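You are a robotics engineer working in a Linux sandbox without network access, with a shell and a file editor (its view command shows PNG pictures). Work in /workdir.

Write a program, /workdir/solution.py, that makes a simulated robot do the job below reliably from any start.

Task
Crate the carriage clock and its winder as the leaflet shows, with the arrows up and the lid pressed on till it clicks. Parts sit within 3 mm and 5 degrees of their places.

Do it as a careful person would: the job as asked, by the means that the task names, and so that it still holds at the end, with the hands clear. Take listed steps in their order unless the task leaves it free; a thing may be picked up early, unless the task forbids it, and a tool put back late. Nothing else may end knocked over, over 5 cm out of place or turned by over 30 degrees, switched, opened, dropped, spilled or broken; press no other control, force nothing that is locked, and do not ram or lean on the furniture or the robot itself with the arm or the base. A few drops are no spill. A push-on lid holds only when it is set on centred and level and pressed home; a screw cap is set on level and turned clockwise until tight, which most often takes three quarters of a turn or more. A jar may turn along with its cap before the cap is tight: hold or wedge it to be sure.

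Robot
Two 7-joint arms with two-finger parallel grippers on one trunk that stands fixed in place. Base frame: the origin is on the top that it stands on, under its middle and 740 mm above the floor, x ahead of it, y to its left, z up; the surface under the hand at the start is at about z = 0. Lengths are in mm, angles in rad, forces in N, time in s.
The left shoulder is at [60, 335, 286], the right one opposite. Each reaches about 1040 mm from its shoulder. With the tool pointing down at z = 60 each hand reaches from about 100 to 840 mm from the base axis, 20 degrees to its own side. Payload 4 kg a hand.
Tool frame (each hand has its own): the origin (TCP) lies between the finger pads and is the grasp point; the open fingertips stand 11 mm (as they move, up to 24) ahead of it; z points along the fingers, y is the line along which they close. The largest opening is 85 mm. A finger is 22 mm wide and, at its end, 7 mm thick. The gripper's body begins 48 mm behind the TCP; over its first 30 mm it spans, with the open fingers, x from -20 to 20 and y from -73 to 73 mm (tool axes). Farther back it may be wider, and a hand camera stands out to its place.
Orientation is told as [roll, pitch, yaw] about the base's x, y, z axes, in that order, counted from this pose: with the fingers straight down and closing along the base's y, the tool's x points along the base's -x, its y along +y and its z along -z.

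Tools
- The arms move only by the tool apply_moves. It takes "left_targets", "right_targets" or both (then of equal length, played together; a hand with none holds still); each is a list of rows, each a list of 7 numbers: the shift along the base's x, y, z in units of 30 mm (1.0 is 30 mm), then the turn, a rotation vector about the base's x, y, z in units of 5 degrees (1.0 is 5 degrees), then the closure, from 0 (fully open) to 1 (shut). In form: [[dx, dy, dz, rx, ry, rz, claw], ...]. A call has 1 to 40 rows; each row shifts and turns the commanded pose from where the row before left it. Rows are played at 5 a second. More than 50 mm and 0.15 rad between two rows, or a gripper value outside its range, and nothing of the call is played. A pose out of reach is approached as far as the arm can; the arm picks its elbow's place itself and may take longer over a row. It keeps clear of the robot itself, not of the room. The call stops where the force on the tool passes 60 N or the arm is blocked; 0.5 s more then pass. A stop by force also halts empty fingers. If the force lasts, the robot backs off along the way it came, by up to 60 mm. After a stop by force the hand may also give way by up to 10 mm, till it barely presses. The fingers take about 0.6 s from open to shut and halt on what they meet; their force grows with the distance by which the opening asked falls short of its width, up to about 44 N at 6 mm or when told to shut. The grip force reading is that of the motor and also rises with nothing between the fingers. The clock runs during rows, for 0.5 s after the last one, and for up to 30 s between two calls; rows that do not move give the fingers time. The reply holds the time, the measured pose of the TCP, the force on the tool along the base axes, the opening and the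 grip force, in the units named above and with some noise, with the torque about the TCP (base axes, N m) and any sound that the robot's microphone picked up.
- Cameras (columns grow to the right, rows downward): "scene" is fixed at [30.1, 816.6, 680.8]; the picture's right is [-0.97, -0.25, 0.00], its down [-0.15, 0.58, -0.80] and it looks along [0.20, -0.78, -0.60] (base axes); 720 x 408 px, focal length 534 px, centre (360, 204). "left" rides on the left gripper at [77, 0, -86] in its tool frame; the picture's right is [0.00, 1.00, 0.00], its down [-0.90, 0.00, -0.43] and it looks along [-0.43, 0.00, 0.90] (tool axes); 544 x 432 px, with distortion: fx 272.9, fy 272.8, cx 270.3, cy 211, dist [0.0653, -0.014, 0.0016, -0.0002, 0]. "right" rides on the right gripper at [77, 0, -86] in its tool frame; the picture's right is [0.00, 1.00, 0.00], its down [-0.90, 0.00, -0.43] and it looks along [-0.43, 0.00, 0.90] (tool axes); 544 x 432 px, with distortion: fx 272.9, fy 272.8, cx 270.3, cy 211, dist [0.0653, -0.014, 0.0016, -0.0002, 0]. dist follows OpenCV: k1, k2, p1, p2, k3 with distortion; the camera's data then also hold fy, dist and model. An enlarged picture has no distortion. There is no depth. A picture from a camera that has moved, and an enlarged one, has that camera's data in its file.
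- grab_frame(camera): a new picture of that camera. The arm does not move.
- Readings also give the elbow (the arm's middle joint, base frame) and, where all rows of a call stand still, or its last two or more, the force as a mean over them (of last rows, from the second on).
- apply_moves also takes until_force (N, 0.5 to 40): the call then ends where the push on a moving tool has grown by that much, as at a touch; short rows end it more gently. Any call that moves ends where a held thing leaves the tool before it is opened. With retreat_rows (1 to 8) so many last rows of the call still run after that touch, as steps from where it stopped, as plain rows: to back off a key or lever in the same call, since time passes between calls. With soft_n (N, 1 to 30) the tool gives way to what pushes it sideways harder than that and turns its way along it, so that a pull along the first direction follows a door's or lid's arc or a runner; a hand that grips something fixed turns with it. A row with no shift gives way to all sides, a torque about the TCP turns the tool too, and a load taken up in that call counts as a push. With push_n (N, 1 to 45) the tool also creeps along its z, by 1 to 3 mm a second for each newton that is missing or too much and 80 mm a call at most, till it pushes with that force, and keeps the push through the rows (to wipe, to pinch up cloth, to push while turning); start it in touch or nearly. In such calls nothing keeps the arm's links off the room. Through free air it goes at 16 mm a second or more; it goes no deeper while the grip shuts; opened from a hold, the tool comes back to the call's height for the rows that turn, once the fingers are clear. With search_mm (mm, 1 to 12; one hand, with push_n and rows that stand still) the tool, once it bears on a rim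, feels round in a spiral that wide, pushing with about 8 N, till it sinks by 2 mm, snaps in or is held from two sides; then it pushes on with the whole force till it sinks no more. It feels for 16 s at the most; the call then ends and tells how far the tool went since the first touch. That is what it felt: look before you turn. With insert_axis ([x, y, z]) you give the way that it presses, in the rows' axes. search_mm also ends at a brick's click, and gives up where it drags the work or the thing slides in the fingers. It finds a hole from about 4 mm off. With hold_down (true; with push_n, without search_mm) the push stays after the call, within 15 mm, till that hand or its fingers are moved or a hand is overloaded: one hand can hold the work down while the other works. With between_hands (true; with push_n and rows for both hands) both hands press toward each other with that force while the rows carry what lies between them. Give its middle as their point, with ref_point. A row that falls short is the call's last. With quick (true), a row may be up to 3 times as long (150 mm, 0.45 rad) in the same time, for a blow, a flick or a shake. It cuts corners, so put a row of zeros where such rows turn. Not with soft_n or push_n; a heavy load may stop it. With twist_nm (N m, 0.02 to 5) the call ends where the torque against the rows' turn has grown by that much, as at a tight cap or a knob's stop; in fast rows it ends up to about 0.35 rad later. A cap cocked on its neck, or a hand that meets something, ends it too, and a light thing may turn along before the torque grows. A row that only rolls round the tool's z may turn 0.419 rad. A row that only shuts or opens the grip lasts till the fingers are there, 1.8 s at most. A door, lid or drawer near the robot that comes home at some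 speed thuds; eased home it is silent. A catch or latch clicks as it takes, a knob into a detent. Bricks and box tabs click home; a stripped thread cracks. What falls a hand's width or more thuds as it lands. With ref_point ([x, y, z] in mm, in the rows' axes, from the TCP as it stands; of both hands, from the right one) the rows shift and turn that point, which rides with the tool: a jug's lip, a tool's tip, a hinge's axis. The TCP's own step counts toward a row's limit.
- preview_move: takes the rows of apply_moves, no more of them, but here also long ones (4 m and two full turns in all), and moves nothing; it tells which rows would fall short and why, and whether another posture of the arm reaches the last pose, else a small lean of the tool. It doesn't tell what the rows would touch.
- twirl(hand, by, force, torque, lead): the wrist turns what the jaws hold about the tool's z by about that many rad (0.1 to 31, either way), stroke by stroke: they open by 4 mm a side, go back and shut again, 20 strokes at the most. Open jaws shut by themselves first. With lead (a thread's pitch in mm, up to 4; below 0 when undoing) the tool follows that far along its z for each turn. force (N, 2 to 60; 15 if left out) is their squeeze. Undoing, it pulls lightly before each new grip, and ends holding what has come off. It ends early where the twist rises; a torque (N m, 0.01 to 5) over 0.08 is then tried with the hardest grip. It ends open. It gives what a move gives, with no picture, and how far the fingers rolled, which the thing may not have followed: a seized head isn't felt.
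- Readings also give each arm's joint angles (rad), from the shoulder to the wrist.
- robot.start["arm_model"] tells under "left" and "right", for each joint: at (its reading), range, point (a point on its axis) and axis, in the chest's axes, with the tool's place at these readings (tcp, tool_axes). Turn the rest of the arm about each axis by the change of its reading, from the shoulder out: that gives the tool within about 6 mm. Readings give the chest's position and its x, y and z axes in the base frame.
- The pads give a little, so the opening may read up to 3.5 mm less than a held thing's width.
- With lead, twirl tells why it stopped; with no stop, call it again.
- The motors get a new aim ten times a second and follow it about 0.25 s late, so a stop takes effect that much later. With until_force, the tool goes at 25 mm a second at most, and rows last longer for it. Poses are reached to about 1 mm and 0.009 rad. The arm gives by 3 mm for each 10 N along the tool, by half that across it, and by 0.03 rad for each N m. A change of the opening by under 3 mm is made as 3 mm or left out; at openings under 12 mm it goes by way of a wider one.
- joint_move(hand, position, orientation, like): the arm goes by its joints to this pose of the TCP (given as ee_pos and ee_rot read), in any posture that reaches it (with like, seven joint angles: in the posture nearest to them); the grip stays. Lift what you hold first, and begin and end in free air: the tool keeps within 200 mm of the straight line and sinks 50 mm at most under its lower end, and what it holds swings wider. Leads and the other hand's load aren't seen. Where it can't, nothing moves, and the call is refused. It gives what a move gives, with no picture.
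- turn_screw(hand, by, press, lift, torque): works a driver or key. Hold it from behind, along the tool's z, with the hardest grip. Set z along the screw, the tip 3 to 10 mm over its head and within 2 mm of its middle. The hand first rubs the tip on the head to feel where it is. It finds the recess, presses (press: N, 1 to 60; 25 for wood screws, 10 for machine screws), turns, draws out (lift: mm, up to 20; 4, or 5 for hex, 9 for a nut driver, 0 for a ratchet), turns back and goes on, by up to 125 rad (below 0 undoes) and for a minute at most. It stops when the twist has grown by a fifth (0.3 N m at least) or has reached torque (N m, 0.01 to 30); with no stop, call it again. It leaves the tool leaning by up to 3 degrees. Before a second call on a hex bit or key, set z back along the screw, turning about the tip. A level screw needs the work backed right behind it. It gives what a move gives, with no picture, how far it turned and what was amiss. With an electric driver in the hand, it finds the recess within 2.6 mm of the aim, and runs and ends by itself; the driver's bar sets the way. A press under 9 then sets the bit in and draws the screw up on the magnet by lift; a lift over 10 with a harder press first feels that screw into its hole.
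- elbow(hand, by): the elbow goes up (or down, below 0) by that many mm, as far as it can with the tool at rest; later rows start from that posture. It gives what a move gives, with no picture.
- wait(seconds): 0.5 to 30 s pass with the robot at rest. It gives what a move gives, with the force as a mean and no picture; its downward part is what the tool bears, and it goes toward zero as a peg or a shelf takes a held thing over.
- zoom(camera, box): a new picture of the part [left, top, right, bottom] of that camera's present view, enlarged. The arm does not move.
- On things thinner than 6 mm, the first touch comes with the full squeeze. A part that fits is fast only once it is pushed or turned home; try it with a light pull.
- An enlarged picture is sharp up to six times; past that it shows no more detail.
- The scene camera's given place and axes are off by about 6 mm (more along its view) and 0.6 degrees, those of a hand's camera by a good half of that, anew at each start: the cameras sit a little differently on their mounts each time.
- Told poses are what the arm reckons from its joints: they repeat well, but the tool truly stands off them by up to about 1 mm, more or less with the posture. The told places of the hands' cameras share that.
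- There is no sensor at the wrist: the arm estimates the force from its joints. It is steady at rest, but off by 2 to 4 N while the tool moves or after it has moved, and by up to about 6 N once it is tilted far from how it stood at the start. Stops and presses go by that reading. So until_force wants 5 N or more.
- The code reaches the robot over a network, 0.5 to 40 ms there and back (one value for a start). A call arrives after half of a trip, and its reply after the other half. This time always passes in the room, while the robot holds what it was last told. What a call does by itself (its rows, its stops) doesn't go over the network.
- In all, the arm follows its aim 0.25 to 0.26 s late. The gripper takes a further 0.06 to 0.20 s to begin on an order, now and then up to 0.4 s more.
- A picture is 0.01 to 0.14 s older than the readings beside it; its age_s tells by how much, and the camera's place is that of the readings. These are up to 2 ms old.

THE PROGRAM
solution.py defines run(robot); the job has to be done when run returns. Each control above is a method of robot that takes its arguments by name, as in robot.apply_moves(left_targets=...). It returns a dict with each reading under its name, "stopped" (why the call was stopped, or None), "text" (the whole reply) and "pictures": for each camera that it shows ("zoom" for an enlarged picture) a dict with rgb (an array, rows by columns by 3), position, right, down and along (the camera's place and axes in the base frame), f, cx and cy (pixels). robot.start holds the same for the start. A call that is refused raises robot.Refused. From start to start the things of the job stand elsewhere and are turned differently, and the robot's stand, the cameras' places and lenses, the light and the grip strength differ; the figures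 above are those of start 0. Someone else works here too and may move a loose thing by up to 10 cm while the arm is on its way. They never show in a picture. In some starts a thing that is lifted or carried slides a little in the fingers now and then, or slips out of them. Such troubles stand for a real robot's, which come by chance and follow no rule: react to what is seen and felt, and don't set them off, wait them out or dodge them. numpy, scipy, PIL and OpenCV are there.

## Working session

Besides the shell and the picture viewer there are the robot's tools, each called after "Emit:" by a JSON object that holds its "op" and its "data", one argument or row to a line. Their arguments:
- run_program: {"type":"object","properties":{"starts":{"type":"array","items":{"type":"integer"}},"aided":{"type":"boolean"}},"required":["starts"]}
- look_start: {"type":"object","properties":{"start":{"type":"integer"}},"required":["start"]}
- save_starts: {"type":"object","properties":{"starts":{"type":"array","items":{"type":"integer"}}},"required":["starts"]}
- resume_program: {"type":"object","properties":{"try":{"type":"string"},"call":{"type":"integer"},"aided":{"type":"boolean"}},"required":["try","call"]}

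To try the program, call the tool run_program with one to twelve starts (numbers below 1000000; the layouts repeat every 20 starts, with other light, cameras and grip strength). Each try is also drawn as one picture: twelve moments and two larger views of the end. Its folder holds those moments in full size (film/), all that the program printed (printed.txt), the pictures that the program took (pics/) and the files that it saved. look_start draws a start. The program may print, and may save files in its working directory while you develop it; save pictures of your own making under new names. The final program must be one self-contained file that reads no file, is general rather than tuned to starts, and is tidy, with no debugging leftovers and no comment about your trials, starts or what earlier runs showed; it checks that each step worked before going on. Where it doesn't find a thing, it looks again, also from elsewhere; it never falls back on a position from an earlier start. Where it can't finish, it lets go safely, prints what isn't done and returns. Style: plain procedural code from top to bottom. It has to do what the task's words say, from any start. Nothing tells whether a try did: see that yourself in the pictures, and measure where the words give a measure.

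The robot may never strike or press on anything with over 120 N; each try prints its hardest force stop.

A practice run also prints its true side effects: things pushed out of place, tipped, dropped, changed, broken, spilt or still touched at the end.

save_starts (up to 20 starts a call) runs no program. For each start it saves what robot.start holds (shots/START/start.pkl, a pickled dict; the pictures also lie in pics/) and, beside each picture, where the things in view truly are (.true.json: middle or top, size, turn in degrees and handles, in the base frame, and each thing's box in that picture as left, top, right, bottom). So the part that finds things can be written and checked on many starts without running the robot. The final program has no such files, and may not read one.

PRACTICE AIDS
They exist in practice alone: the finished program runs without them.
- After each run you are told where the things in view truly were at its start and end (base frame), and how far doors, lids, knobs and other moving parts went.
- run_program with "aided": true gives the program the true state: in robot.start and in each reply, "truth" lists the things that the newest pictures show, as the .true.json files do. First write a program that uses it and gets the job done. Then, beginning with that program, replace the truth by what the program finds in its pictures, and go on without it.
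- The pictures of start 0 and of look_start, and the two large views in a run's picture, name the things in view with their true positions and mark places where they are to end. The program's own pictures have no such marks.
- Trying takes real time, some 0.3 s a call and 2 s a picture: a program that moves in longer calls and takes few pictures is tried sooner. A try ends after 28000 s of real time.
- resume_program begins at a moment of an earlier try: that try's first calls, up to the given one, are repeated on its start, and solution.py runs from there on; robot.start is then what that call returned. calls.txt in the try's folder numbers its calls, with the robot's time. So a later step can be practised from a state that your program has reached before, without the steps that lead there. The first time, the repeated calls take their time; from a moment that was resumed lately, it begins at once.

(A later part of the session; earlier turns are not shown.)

```bash
cd /workdir; cat dev/a_head.py dev/b_geom.py dev/c_parts.py dev/d_arm.py
```

```text
"""Crates a carriage clock and its winder in the leaflet's order: bed, winder, clock, cap, posts, panels, lid.

Each part is found by fitting a model of its edges to the hand cameras' pictures. It is then taken, measured
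again in the fingers, lined up with the parts that it goes into, lowered by feel and checked in its place.

Poses are 4 x 4 matrices in the robot's base frame, lengths are in mm. A part's own frame lies at
the middle of its bounding box, x along its long side, z up. The crate's frame lies on the bench
under the middle of the crate base, x to the robot's right, y away from the robot.
"""
import functools
import itertools

import cv2
import numpy as np
from scipy.sparse.csgraph import dijkstra
from scipy.spatial.transform import Rotation

X, Y, Z = np.eye(3)
SIDES = (-1, 1)


# ---------------------------------------------------------------- poses and boxes

def pose(place=(0, 0, 0), axes=np.eye(3)):
    matrix = np.eye(4)
    matrix[:3, :3], matrix[:3, 3] = axes, place
    return matrix


def turn(vector):
    return Rotation.from_rotvec(vector).as_matrix()


def spin(degrees, axis=Z):
    return pose(axes=turn(np.radians(degrees) * axis))


def inverse(frame):
    return pose(-frame[:3, :3].T @ frame[:3, 3], frame[:3, :3].T)


def carry(frame, points):
    """Points given in a frame, in the frame's parent."""
    return np.asarray(points, float) @ frame[:3, :3].T + frame[:3, 3]


def unit(vectors):
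    return vectors / (np.linalg.norm(vectors, axis=-1, keepdims=True) + 1e-12)


def difference(start, end):
    """The shift and the rotation vector that lead from one pose to another."""
    return end[:3, 3] - start[:3, 3], Rotation.from_matrix(end[:3, :3] @ start[:3, :3].T).as_rotvec()


def apart(one, other):
    """How far two poses differ, in mm and in degrees."""
    shift, rotation = difference(one, other)
    return np.linalg.norm(shift), np.degrees(np.linalg.norm(rotation))


def raised(frames, height):
    return pose((0, 0, height)) @ frames


def backed(tools, length):
    return tools @ pose((0, 0, -length))


def yaw_of(frame):
    return np.degrees(np.arctan2(frame[1, 0], frame[0, 0]))


def box(middle, size):
    """A box as its middle and half sizes."""
    return (*middle, *(np.array(size) / 2))


def span(x, y, z):
    """A box from its three ranges."""
    return box([np.mean(x), np.mean(y), np.mean(z)], [np.ptp(x), np.ptp(y), np.ptp(z)])


def placed(frame, boxes):
    """Boxes given in a frame, as rows of middle, half sizes and axes in the base frame."""
    boxes = np.array(boxes, float).reshape(-1, 6)
    return np.hstack([carry(frame, boxes[:, :3]), boxes[:, 3:], np.tile(frame[:3, :3].ravel(), (len(boxes), 1))])


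NOTHING = np.zeros((0, 15))


def moved(frames, boxes):
    """Placed boxes carried by each of several frames."""
    result = np.empty((len(frames), *boxes.shape))
    result[..., :3] = boxes[:, :3] @ frames[:, :3, :3].transpose(0, 2, 1) + frames[:, None, :3, 3]
    result[..., 3:6] = boxes[:, 3:6]
    result[..., 6:] = (frames[:, None, :3, :3] @ boxes[:, 6:].reshape(-1, 3, 3)).reshape(len(frames), len(boxes), 9)
    return result


def distances(points, boxes):
    """From each point to each box."""
    axes = boxes[:, 6:].reshape(-1, 3, 3).transpose(2, 1, 0)
    beyond = (np.abs(points @ axes[k] - (boxes[:, :3].T * axes[k]).sum(0)) - boxes[:, 3 + k] for k in range(3))
    return np.sqrt(sum(np.maximum(gap, 0) ** 2 for gap in beyond))


def clearance(frames, boxes, obstacles, enough=25):
    """For each frame, the least gap between the boxes that it carries and the obstacles."""
    mine = moved(frames, boxes).reshape(-1, 15)
    near, other = np.nonzero(distances(mine[:, :3], obstacles)
                             < np.linalg.norm(mine[:, 3:6], axis=1)[:, None] + enough)
    a, b = mine[near], obstacles[other]
    axes_a, axes_b = (v[:, 6:].reshape(-1, 3, 3).transpose(0, 2, 1) for v in (a, b))
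    lines = unit(np.concatenate([axes_a, axes_b, np.cross(axes_a[:, :, None], axes_b[:, None]).reshape(-1, 9, 3)], 1))
    gaps = (np.abs(lines @ (b[:, :3] - a[:, :3])[..., None])
            - np.abs(lines @ axes_a.transpose(0, 2, 1)) @ a[:, 3:6, None]
            - np.abs(lines @ axes_b.transpose(0, 2, 1)) @ b[:, 3:6, None])[..., 0]
    gaps[np.linalg.norm(lines, axis=2) < 0.99] = -np.inf
    least = np.full(len(frames), float(enough))
    np.minimum.at(least, near // len(boxes), gaps.max(1))
    return least


# ---------------------------------------------------------------- the parts and the room

MAT, DECK, RIM = 14, 54, 149        # heights of the board's mat, the base's deck and the posts' tops
SOCKETS = [(72 * a, 43 * b) for b in (1, -1) for a in (1, -1)]


def rounded(radius, boxes):
    return [(*entry, radius) for entry in boxes]


def slotted(x, y, z, floor, holes):
    """A block with square-cornered holes, given by their x and y ranges, that reach down to a floor."""
    xs, ys = (sorted({*limits, *(v for hole in holes for v in hole[k])}) for k, limits in enumerate((x, y)))
    cells = itertools.product(itertools.pairwise(xs), itertools.pairwise(ys))
    return [span(x, y, (z[0], floor))] + [
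        span(u, v, (floor, z[1])) for u, v in cells
        if not any(a[0] < np.mean(u) < a[1] and b[0] < np.mean(v) < b[1] for a, b in holes)]


def within(points, boxes):
    return (np.abs(points[:, None] - boxes[:, :3]) < boxes[:, 3:6]).all(2).any(1)


def outline(solids, spacing):
    """Points on the outer edges of a union of rounded boxes, as rows of place, two face normals and radius."""
    solids, rows = np.array(solids, float), []
    for solid, k, a, b in itertools.product(solids, range(3), SIDES, SIDES):
        along, one, two = np.roll(np.eye(3), -k, 0) * [[1], [a], [b]]
        length = solid[3 + k] - solid[6] - 0.5
        count = max(round(2 * length / spacing), 6) if length > 1 else 0
        for share in (np.arange(count) + 0.5) / count * 2 - 1:
            rows.append([*(solid[:3] + (one + two) * solid[3:6] + along * length * share), *one, *two, solid[6]])
    rows = np.array(rows)
    buried = [within(rows[:, :3] + 0.1 * (a * rows[:, 3:6] + b * rows[:, 6:9]), solids)
              for a, b in ((1, 1), (1, -1), (-1, 1))]
    return rows[~np.any(buried, axis=0)]


def rim(corners, normal, spacing):
    """Edge points like those of outline round a flat, convex face."""
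    rows, corners = [], np.array(corners, float)
    for start, end in zip(corners, np.roll(corners, 1, 0)):
        outward = unit(np.cross(end - start, normal))
        outward *= np.sign(outward @ (start - corners.mean(0)))
        count = max(round(np.linalg.norm(end - start) / spacing), 1)
        rows += [[*(start + (end - start) * (k + 0.5) / count), *normal, *outward, 0.3] for k in range(count)]
    return np.array(rows)


def model(size, solids, **more):
    """A shape of rounded boxes, with its edges for the cameras and its bounding box as the hull to keep clear of."""
    edges = outline(solids, max(size) / 30)
    return {'size': size, 'solids': solids, 'edges': edges, 'hull': [box((0, 0, 0), size)], **more}


def block(size, radius, **more):
    return model(size, rounded(radius, [box((0, 0, 0), size)]), **more)


def window(ahead, aside):
    """The edges round a side of the clock's case, which is set back between its plates and pillars."""
    corners = [ahead + side * aside + z * Z for side, z in ((-1, -26.7), (1, -26.7), (1, 27.4), (-1, 27.4))]
    return rim(corners, unit(ahead), 2.4) * ([1] * 6 + [-1] * 3 + [0])


# Tints: ranges of log(red / green), of log(blue / green) and of the brightness over that of the surroundings.
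WOOD = ((0.12, 0.7), (-1.05, -0.22), (0, 99))
BRASS = ((-0.05, 0.8), (-9, -0.62), (0, 99))
WHITE = ((-0.15, 0.27), (-0.38, 0.2), (1.45, 99))
BLUE = ((-9, -0.18), (0.03, 9), (0, 99))
GREY = ((-0.2, 0.27), (-0.38, 0.25), (0, 99))

UPRIGHT, FLAT, ON_END, LEANING = [pose()], [spin(90, X)], [spin(90, Y)], [spin(18, X), spin(18, Y)]
HALF_TURNS = [pose(), spin(180)]

BASE = slotted((-92, 92), (-63, 63), (-12, 20), -4, [((x - 10.4, x + 10.4), (y - 10.4, y + 10.4)) for x, y in SOCKETS])
BED = slotted((-59, 59), (-29, 29), (-15, 15), -5, [((-32, 32), (-21, 21))])
POST = [box((0, 0, 0), (8, 8, 119))] + [box((6.55 * a, 6.55 * b, 0), (6.7, 6.7, 119)) for a in SIDES for b in SIDES]
LID = [span((-88, 88), (-59, 59), (-17, -3)), span((-55, 55), (-11, 11), (-5, 17))]

CLOCK = (rounded(1.9, [span((-30.7, 30.7), (-19.8, 19.8), z) for z in ((-36, -26.7), (27.4, 33.4))])
         + rounded(0, [span((-28.5, 28.5), (-16.3, 16.3), (-33, 30))]))
PILLARS = rounded(3, [box((27.45 * a, 16.3 * b, 0), (6, 6, 60)) for a in SIDES for b in SIDES])
HANDLE = rounded(1.3, [span((-12, 12), (10.6, 13.4), (33, 35.8))]
                 + [span((a * 16.6, a * 19.4), (-3, 8), (33, 35.8)) for a in SIDES])
CLOCK_EDGES = np.vstack([outline(CLOCK + PILLARS, 2.4)] + [window(16.3 * s * Y, 24.7 * X) for s in SIDES]
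                        + [window(28.5 * s * X, 13.8 * Y) for s in SIDES])

BOW = [(x * s, z) for s in SIDES for x, z in [(4, 5), (12, 11), (12, 22), (9, 25)][::s]]
WINDER = rounded(0, [span((-11.5, 11.5), (-2, 2), (11, 22)), span((-2.4, 2.4), (-2.4, 2.4), (-25, 5))])
WINDER_EDGES = np.vstack([outline(rounded(3.5, [span((-3.5, 3.5), (-3.5, 3.5), (-28, 8))]), 1.5)]
                         + [rim([(x, 2 * s, z) for x, z in BOW], s * Y, 1.5) for s in SIDES]
                         + [rim([(3.5 * np.cos(a), 3.5 * np.sin(a), -25) for a in np.arange(0, 6.2, 0.3)], -Z, 1)])

# rests: the ways a part may lie           alike: the turns that leave it as good as before
# plain: a simpler shape to search with    twins: the turns that only its mark tells apart
# depth: how far it goes into its place    short: how much of that it slides by itself
# holds: closing axis, width and point for the pads, the best first
KINDS = {
    'base': model((184, 126, 40), rounded(0.6, BASE), tint=WOOD, rests=UPRIGHT),
    'leaflet': block((420, 2, 297), 0.6, tint=GREY),
    'bed': model(
        (118, 58, 30), rounded(0.6, BED), hull=BED, tint=WHITE, rests=UPRIGHT + LEANING, alike=UPRIGHT,
        twins=HALF_TURNS, mark=model((9, 9, 1), rounded(0.1, [span((42.5, 51.5), (-4.5, 4.5), (14.9, 15.1))])),
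        depth=6, soft=True,
        holds=[(Y, 58, (x, 0, 5)) for x in (0, -15, 15, -30, 30, -45, 45)]
        + [(X, 27, (45.5 * s, 0, 9)) for s in SIDES]),
    'winder': model(
        (24, 7, 50), WINDER, edges=WINDER_EDGES, tint=BRASS, rests=FLAT + UPRIGHT + [spin(110, X)], alike=HALF_TURNS,
        hull=[span((-12, 12), (-2, 2), (5, 25)), span((-3.5, 3.5), (-3.5, 3.5), (-25, 5))], depth=20, topples=True,
        holds=[(X, 24, (0, 0, z)) for z in (20, 23)] + [(X, 24, (0, y, 16.5)) for y in (-8, 8, -13, 13)]),
    'clock': model(
        (62, 40, 72), CLOCK, edges=CLOCK_EDGES, tint=BRASS, rests=UPRIGHT + LEANING + FLAT + ON_END, alike=UPRIGHT,
        plain=model((62, 40, 72), rounded(1.7, [span((-31, 31), (-20, 20), (-36, 33))]), proof=0.45),
        twins=[pose(-1.5 * Z) @ spin(90 * k, Y) @ half @ pose(1.5 * Z) for k in range(4) for half in HALF_TURNS],
        mark=model((40, 20, 3), HANDLE), depth=20,
        holds=[(Y, 40, (x, 0, z)) for x in (0, -14, 14) for z in (22, 30)]
        + [(X, 62, (0, y, z)) for z in (24, 12, 0) for y in (0, -8, 8)] + [(Z, 72, (x, 0, 0)) for x in (0, -14, 14)]),
    'cap': block(
        (84, 58, 23), 0.6, tint=BLUE, rests=UPRIGHT + LEANING, alike=HALF_TURNS, depth=12, soft=True,
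        holds=[(Y, 58, (x, 0, z)) for z in (3, 9) for x in (0, -18, 18)]),
    'post': model(
        (20, 20, 119), rounded(0.4, POST), hull=POST, tint=WHITE, rests=UPRIGHT + FLAT, depth=24,
        alike=[spin(90 * k) @ spin(flip, X) for k in range(4) for flip in (0, 180)],
        holds=[(axis, 20, (0, 0, z)) for axis in (X, Y) for z in (42, 25)]
        + [(axis, 20, 7 * s * np.cross(axis, Z) + z * Z) for axis in (X, Y) for s in SIDES for z in (42, -42)]),
    'long panel': block(
        (134, 5, 94), 0.5, tint=WOOD, rests=FLAT + UPRIGHT, alike=HALF_TURNS, depth=95, short=15,
        thin=True, topples=True, holds=[(Y, 5, (x, 0, 44)) for x in (-12, 12)]),
    'short panel': block(
        (76, 5, 94), 0.5, tint=WOOD, rests=FLAT + UPRIGHT, alike=HALF_TURNS, depth=95,
        thin=True, topples=True, holds=[(Y, 5, (0, 0, 34))]),
    'lid': model(
        (176, 118, 34), rounded(0.5, LID[:1]) + rounded(2, LID[1:]), hull=LID, tint=WOOD, rests=UPRIGHT,
        alike=HALF_TURNS, depth=8, holds=[(Y, 22, (x, 0, z)) for x in (0, -15, 15) for z in (10, 15)]),
}

# In the leaflet's order. name: kind, its place in the finished crate, the parts that it goes into, and the
# rack in which the job board keeps it, in the crate's frame (None: it lies loose).
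PARTS = {
    'base': ('base', pose((0, 0, DECK - 20)), [], None),
    'foam bed': ('bed', pose((0, 0, DECK + 15)), ['base'], None),
    'winder': ('winder', pose((47, 0, 89)), ['foam bed'], pose((-345, -85, 43))),
    'clock': ('clock', pose((0, 0, 100)), ['foam bed'], None),
    'foam cap': ('cap', pose((0, 0, 135.5)), ['clock'], None),
    **{f'post {i + 1}': ('post', pose((x, y, RIM - 59.5)), ['base'], pose((-170 - 65 * i, 100, 77.5)))
       for i, (x, y) in enumerate(SOCKETS)},
    'far panel': ('long panel', pose((0, 43, 101)), ['post 1', 'post 2'], pose((210, 60, 61))),
    'near panel': ('long panel', pose((0, -43, 101)), ['post 3', 'post 4'], pose((210, 115, 61))),
    'left panel': ('short panel', pose((-72, 0, 101)) @ spin(90), ['post 2', 'post 4'], pose((355, 60, 61))),
    'right panel': ('short panel', pose((72, 0, 101)) @ spin(90), ['post 1', 'post 3'], pose((355, 115, 61))),
    'lid': ('lid', pose((0, 0, RIM + 9)), [f'post {i + 1}' for i in range(4)], None),
}

# The job board and the room, in the crate's frame.
BOARD = span((-440, 440), (-155, 155), (0, MAT))
BLOCKS = ([span((s * 62, s * 101), (t * 33, t * 72), (MAT, 30)) for s in SIDES for t in SIDES]
          + [box((-345, -85, 22), (22, 22, 16))])
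GROUND = [BOARD, *BLOCKS, span((-92, 92), (-63, 63), (MAT, DECK))]      # what a loose thing may lie on
FIXTURES = (BLOCKS + [box((-170 - 65 * i, 100, 22), (34, 34, 16)) for i in range(4)]
            + [box((x + s * reach, y, 20), (16, 20, 12)) for x, reach in ((210, 45), (355, 19)) for y in (60, 115)
               for s in SIDES])
ROOM = ([span((-900, 900), (60, 420), (654, 1200)), span((-900, 900), (64, 105), (642, 654))]       # shelf
        + [span((x - 14, x + 14), (105, 420), (615, 654)) for x in (-775, -262, 262, 775)]          # brackets
        + [span((-900, 900), (400, 500), (0, 1200)), span((820, 900), (-900, 500), (0, 1200)),      # walls
           span((-790, -560), (-150, 90), (0, 55)), span((495, 740), (-120, 50), (0, 110))])        # cloths
LEAFLET = pose((0, 250, 132.5)) @ spin(-27, X)      # about where its sheet leans

# In the base frame. Until the crate has been found, the hands keep out of all the room that things may take.
UNKNOWN = placed(pose(), [span((345, 900), (-1200, 1200), (642, 1200)), span((90, 700), (-1200, 1200), (0, 150))])
BENCH = placed(pose(), [span((-1500, 1500), (-1500, 1500), (-50, 0))])
ROBOT = placed(pose(), [box((60, 330 * s, 170), (96, 96, 340)) for s in SIDES]
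               + [box((0, 0, 50), (90, 90, 100)), span((-90, 65), (-32, 32), (70, 130)),
                  span((-110, 35), (-25, 25), (130, 420))])

# What is known. 'crate', 'leaflet', 'parts': where they are; 'left', 'right': each arm's readings, camera and
# load; 'busy': the hand at work; 'chance': the random numbers for planning ways.
state = {}


def shape_of(name):
    return KINDS[PARTS[name][0]]


def things(without=()):
    """The robot's trunk and the things on the bench that have been found, as placed boxes."""
    found = [placed(frame, shape_of(name)['hull']) for name, frame in state['parts'].items() if name not in without]
    if state['crate'] is not None:
        found += [placed(state['crate'], FIXTURES), state['leaflet']]
    return np.vstack([ROBOT] + found)


def obstacles(without=(), floor=True):
    """All that the arms have to keep clear of."""
    room = UNKNOWN if state['crate'] is None else placed(state['crate'], ROOM + [BOARD] * floor)
    return np.vstack([things(without), room] + [BENCH] * floor)


# ---------------------------------------------------------------- the arms

HANDS = {'left': 1, 'right': -1}
DOWN = np.diag([-1.0, 1.0, -1.0])   # the tool's axes at roll, pitch and yaw of zero
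UPPER_ARM, FOREARM, WRIST = 420.8, 314.3, 309.5
STROKE = 85
STILL = (0 * Z, 0 * Z)
TUCKED = np.array([0, -0.12, 0, 2.07, 0, 1.19, 0])      # joint angles with the elbow back and the hand high


def fingertip(opening):
    """How far the fingertips stand ahead of the TCP."""
    return np.sqrt(57.15 ** 2 - (opening / 2 - 5) ** 2) - 32.1


def gripper(opening):
    """The hand as boxes in the tool frame."""
    tip, half = fingertip(opening), opening / 2
    boxes = [span((-20, 20), (-40, 40), (-78, -48)), span((-39, 39), (-42, 42), (-170, -78)),
             span((-58, -28), (-16, 16), (-115, -73)), span((60, 103), (-16, 16), (-119, -75)),
             span((30, 86), (-46, 46), (-168, -132))]
    for s in SIDES:
        boxes += [span((-11, 11), (s * half, s * (half + 7.5)), (tip - 6, tip)),
                  span((-11, 11), (s * half, s * (half + 15)), (tip - 39, tip - 6)),
                  span((-18, 18), (s * half, s * (half + 36)), (tip - 66, tip - 39)),
                  span((-18, 18), (s * 30, s * max(half + 35, 66)), (tip - 106, tip - 60))]
    return placed(pose(), boxes)


def posture(hand, tools):
    """The joint angles that reach tool poses with the elbow up, and their least margin to a joint's end (rad)."""
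    side = HANDS[hand]
    reach = tools[:, :3, 3] - WRIST * tools[:, :3, 2] - (60, 330 * side, 286)
    length = np.linalg.norm(reach, axis=1)
    heading = np.arctan2(reach[:, 1], reach[:, 0])
    bend = np.arccos(np.clip((length ** 2 - UPPER_ARM ** 2 - FOREARM ** 2) / (2 * UPPER_ARM * FOREARM), -1, 1))
    lean = np.arccos(reach[:, 2] / length) - np.arctan2(FOREARM * np.sin(bend), UPPER_ARM + FOREARM * np.cos(bend))
    local = Rotation.from_euler('ZY', np.c_[heading, lean + bend]).inv().as_matrix() @ tools[:, :3, :3]
    swing = np.arctan2(local[:, 1, 2], local[:, 0, 2])
    nod = np.arccos(np.clip(local[:, 2, 2], -1, 1))
    roll = np.arctan2(-local[:, 2, 1], local[:, 2, 0])
    margin = np.min([2 - np.abs(heading), 3 * (2.53 - bend), bend - 0.25, 1.9 - np.abs(swing), 2.04 - nod, nod - 0.05,
                     3.05 - np.abs(roll)], axis=0)
    return np.c_[-side * heading, lean, 0 * lean, bend, side * swing, nod, side * roll], margin


def forward(hand, joints):
    """The tool poses for joint angles, and points along the arm from the shoulder to the hand."""
    side = HANDS[hand]
    angles = joints * (-side, 1, side, 1, side, 1, side) + (0, 0, 0, 0, 0, 0, np.pi)
    upper = Rotation.from_euler('ZYZ', angles[:, :3]).as_matrix()
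    fore = upper @ Rotation.from_euler('YZ', angles[:, 3:5]).as_matrix()
    shoulder = np.tile((60.0, 330 * side, 286), (len(joints), 1))
    elbow = shoulder + UPPER_ARM * upper[:, :, 2]
    wrist = elbow + FOREARM * fore[:, :, 2]
    tools = np.tile(np.eye(4), (len(joints), 1, 1))
    tools[:, :3, :3] = fore @ Rotation.from_euler('YZ', angles[:, 5:]).as_matrix()
    tools[:, :3, 3] = wrist + WRIST * tools[:, :3, 2]
    points = [np.linspace(shoulder, elbow, 7)[3:], np.linspace(elbow, wrist, 7)[1:],
              np.linspace(wrist, wrist + 140 * tools[:, :3, 2], 4)[1:]]
    return tools, np.concatenate(points).transpose(1, 0, 2)


def arm_gaps(points, boxes):
    """For each posture, the gap between the arm's links and the boxes."""
    return distances(points, boxes).min((1, 2)) - 48


def arm_fits(hand, tools, boxes):
    """For each tool pose, whether the arm reaches it with its links clear of the boxes."""
    joints, margin = posture(hand, tools)
    return (margin > 0.15) & (arm_gaps(forward(hand, joints)[1], boxes) > 8)


def other(hand):
    return 'left' if hand == 'right' else 'right'


def arm_boxes(hand):
    """An arm as it stands, for the other one to keep clear of."""
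    points = forward(hand, state[hand]['joints'][None])[1][0]
    return np.vstack([placed(pose(), [box(point, (110, 110, 110)) for point in points]),
                      moved(state[hand]['at'][None], hand_boxes(hand))[0]])


def hand_boxes(hand):
    """The hand with what it holds, in the tool frame."""
    arm = state[hand]
    boxes = gripper(arm['opening'])
    if arm['load']:
        boxes = np.vstack([boxes, placed(arm['grip'], shape_of(arm['load'])['hull'])])
    return boxes


def note(reply):
    """Keeps the readings of a reply."""
    for hand in HANDS:
        arm, axes = state[hand], Rotation.from_euler('xyz', reply[hand + '_ee_rot']).as_matrix() @ DOWN
        arm.update(at=pose(reply[hand + '_ee_pos'], axes), opening=reply[hand + '_opening'],
                   force=np.array(reply[hand + '_contact_force']), joints=np.array(reply[hand + '_joint angles']))
        if arm['load']:
            state['parts'][arm['load']] = arm['at'] @ arm['grip']
    return reply


def play(robot, hand, steps, **options):
    """Plays steps, each a shift and a rotation vector, with the fingers as they were last set."""
    rows = [np.r_[shift / 30, np.degrees(rotation) / 5, state[hand]['closure']].tolist() for shift, rotation in steps]
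    return note(robot.apply_moves(**{hand + '_targets': rows}, **options))


def shift_hand(robot, hand, target, step=25, **options):
    """A straight move by what a hand lacks to a pose, in rows of at most step mm."""
    shift, rotation = difference(state[hand]['at'], target)
    count = min(int(max(np.linalg.norm(shift) / step, np.linalg.norm(rotation) / 0.1)) + 1, 40)
    return play(robot, hand, [(shift / count, rotation / count)] * count, **options)


def steer(robot, hand, target, tip=(0, 0, 0)):
    """Brings a hand to a pose, and a point that it carries closely so.

    The joints ignore very small orders, so each correction ends with a short way down.
    """
    if max(apart(state[hand]['at'], target)) > 5:
        shift_hand(robot, hand, target, step=10)
    for gain in (1, 0.8, 0.6, 0.6):
        shift, rotation = difference(state[hand]['at'], target)
        miss = carry(target, tip) - carry(state[hand]['at'], tip)
        if np.linalg.norm(miss * (1, 1, 0.3)) < 0.3 and np.linalg.norm(rotation) < 0.005:
            break
        correction = (gain * shift.clip(-8, 8) + 4 * Z, gain * rotation.clip(-0.08, 0.08))
        play(robot, hand, [correction, STILL, (-4 * Z, 0 * Z)])


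def set_fingers(robot, hand, opening):
    closure = float(np.clip(1 - opening / STROKE, 0, 1))
    if closure != state[hand]['closure']:
        state[hand]['closure'] = closure
        play(robot, hand, [STILL])


def sweep(hand, start, end):
    """Tool poses and arm points along a move by the joints; None if the robot would take another way."""
    count = int(np.abs(end - start).max() / 0.03) + 2
    tools, points = forward(hand, np.linspace(start, end, count))
    places = tools[:, :3, 3]
    along = unit(places[-1] - places[0])
    astray = (places - places[0]) - np.outer(np.clip((places - places[0]) @ along, 0, None), along)
    if np.linalg.norm(astray, axis=1).max() > 160 or places[:, 2].min() < min(places[0, 2], places[-1, 2]) - 35:
        return None
    return tools, points


def waypoints(hand, ends):
    """Two tool poses, followed by some above them and some at random between them and a tucked arm."""
    start, chance = state[hand]['joints'], state['chance']
    mixed = start + chance.uniform(-0.4, 1.4, (200, 1)).clip(0, 1) * (posture(hand, ends)[0][1] - start)
    mixed[::3, 6] += chance.normal(0, 0.7, len(mixed[::3]))
    mixed[120:, 1:6] += chance.uniform(0.2, 1, (80, 1)) * (TUCKED - mixed[120:])[:, 1:6]
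    stops = forward(hand, mixed)[0]
    stops[::4, :3, :3] = turn(-0.3 * Y) @ stops[::4, :3, :3]
    stops[:120, :3, 3] += chance.normal((-25, 0, 50), 55, (120, 3))
    return np.concatenate([ends, *(raised(ends, height) for height in (30, 60, 100, 150)), stops])


def route(hand, end, world, margin):
    """Poses by way of which the joints take a hand to the end, clear of the world; None if none are found.

    Near an end that lies closer to something than the margin, the gap has only to grow with the distance.
    """
    arm, boxes = state[hand], hand_boxes(hand)
    ends = np.array([arm['at'], end])
    stops = waypoints(hand, ends)
    joints, spare = posture(hand, stops)
    joints[0], spare[0] = arm['joints'], 1
    tight = np.array([clearance(ends, boxes, world), arm_gaps(forward(hand, joints[:2])[1], world)]) - 1.5

    def clear(tools, points):
        away = np.linalg.norm(tools[:, None, :3, 3] - ends[:, :3, 3], axis=2)
        needed = np.min(tight[:, None] + np.maximum(away - 10, 0) / 15, axis=2).clip(None, margin)
        return (clearance(tools, boxes, world) >= needed[0]) & (arm_gaps(points, world) >= needed[1])

    usable = (spare > 0.05) & clear(stops, forward(hand, joints)[1])
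    legs = np.abs(joints - joints[:, None]).max(2)
    costs = np.where(usable & usable[:, None], legs + 0.4, np.inf)
    checked = set()
    while len(checked) < 500:
        lengths, previous = dijkstra(costs, indices=1, return_predecessors=True)
        if np.isinf(lengths[0]):
            break
        path = [0]
        while path[-1] != 1:
            path.append(previous[path[-1]])
        for a, b in itertools.pairwise(path):
            if (a, b) not in checked:
                checked.add((a, b))
                leg = sweep(hand, joints[a], joints[b])
                if leg is None or not clear(*leg).all():
                    costs[a, b] = costs[b, a] = np.inf
                    costs += 0.015 * legs ** 2      # the more ways are barred, the shorter the legs to try
                    break
        else:
            return stops[path[1:]]
    return None


def surroundings(hand):
    """What a hand and its load have to keep clear of."""
    return np.vstack([obstacles([state[hand]['load']]), arm_boxes(other(hand))])


def travel(robot, hand, target):
    """Takes a hand to a pose through free air. Returns whether it got there with what it holds."""
    arm = state[hand]
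    if max(apart(arm['at'], target)) < 2:
        return True
    for margin in (15, 7):
        corners = route(hand, target, surroundings(hand), margin)
        if corners is not None:
            break
    else:
        return False
    for corner in corners:
        try:
            reply = note(robot.joint_move(
                hand=hand, position=corner[:3, 3].tolist(), like=posture(hand, corner[None])[0][0].tolist(),
                orientation=Rotation.from_matrix(corner[:3, :3] @ DOWN).as_euler('xyz').tolist()))
        except robot.Refused:
            return False
        if reply['stopped']:
            return False
    return True


def feasible(hand, tools, gap):
    """Those of some tool poses at which hand and arm stand free, with the joint travel to each."""
    world = obstacles([state[hand]['load']])
    tools = tools[arm_fits(hand, tools, world)]
    tools = tools[clearance(tools, hand_boxes(hand), world) > gap] if len(tools) else tools
    return tools, np.abs(posture(hand, tools)[0] - state[hand]['joints']).max(1) if len(tools) else np.zeros(0)


def park(robot, hand):
    """Swings an arm out to its own side, as far as the room allows."""
    roll = np.clip(state[hand]['joints'][6], -2.7, 2.7)
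    tools = forward(hand, TUCKED + [(-heading, 0, 0, 0, 0, 0, roll) for heading in (1.2, 0.9, 0.6, 0.3, 0)])[0]
    return any(travel(robot, hand, tool) for tool in feasible(hand, tools, 20)[0])


def take_turn(robot, hand):
    """Gets the other arm out of a hand's way."""
    if state['busy'] != hand and park(robot, other(hand)):
        state['busy'] = hand


def draw_back(robot):
    """Brings both hands out from under the shelf, low enough to pass below its edge."""
    for hand, arm in ((hand, state[hand]) for hand in HANDS):
        place = arm['at'][:3, 3]
        if place[0] > 290:
            for x in (place[0], 270):
                shift_hand(robot, hand, pose((x, place[1], 225), arm['at'][:3, :3]), step=35)
```

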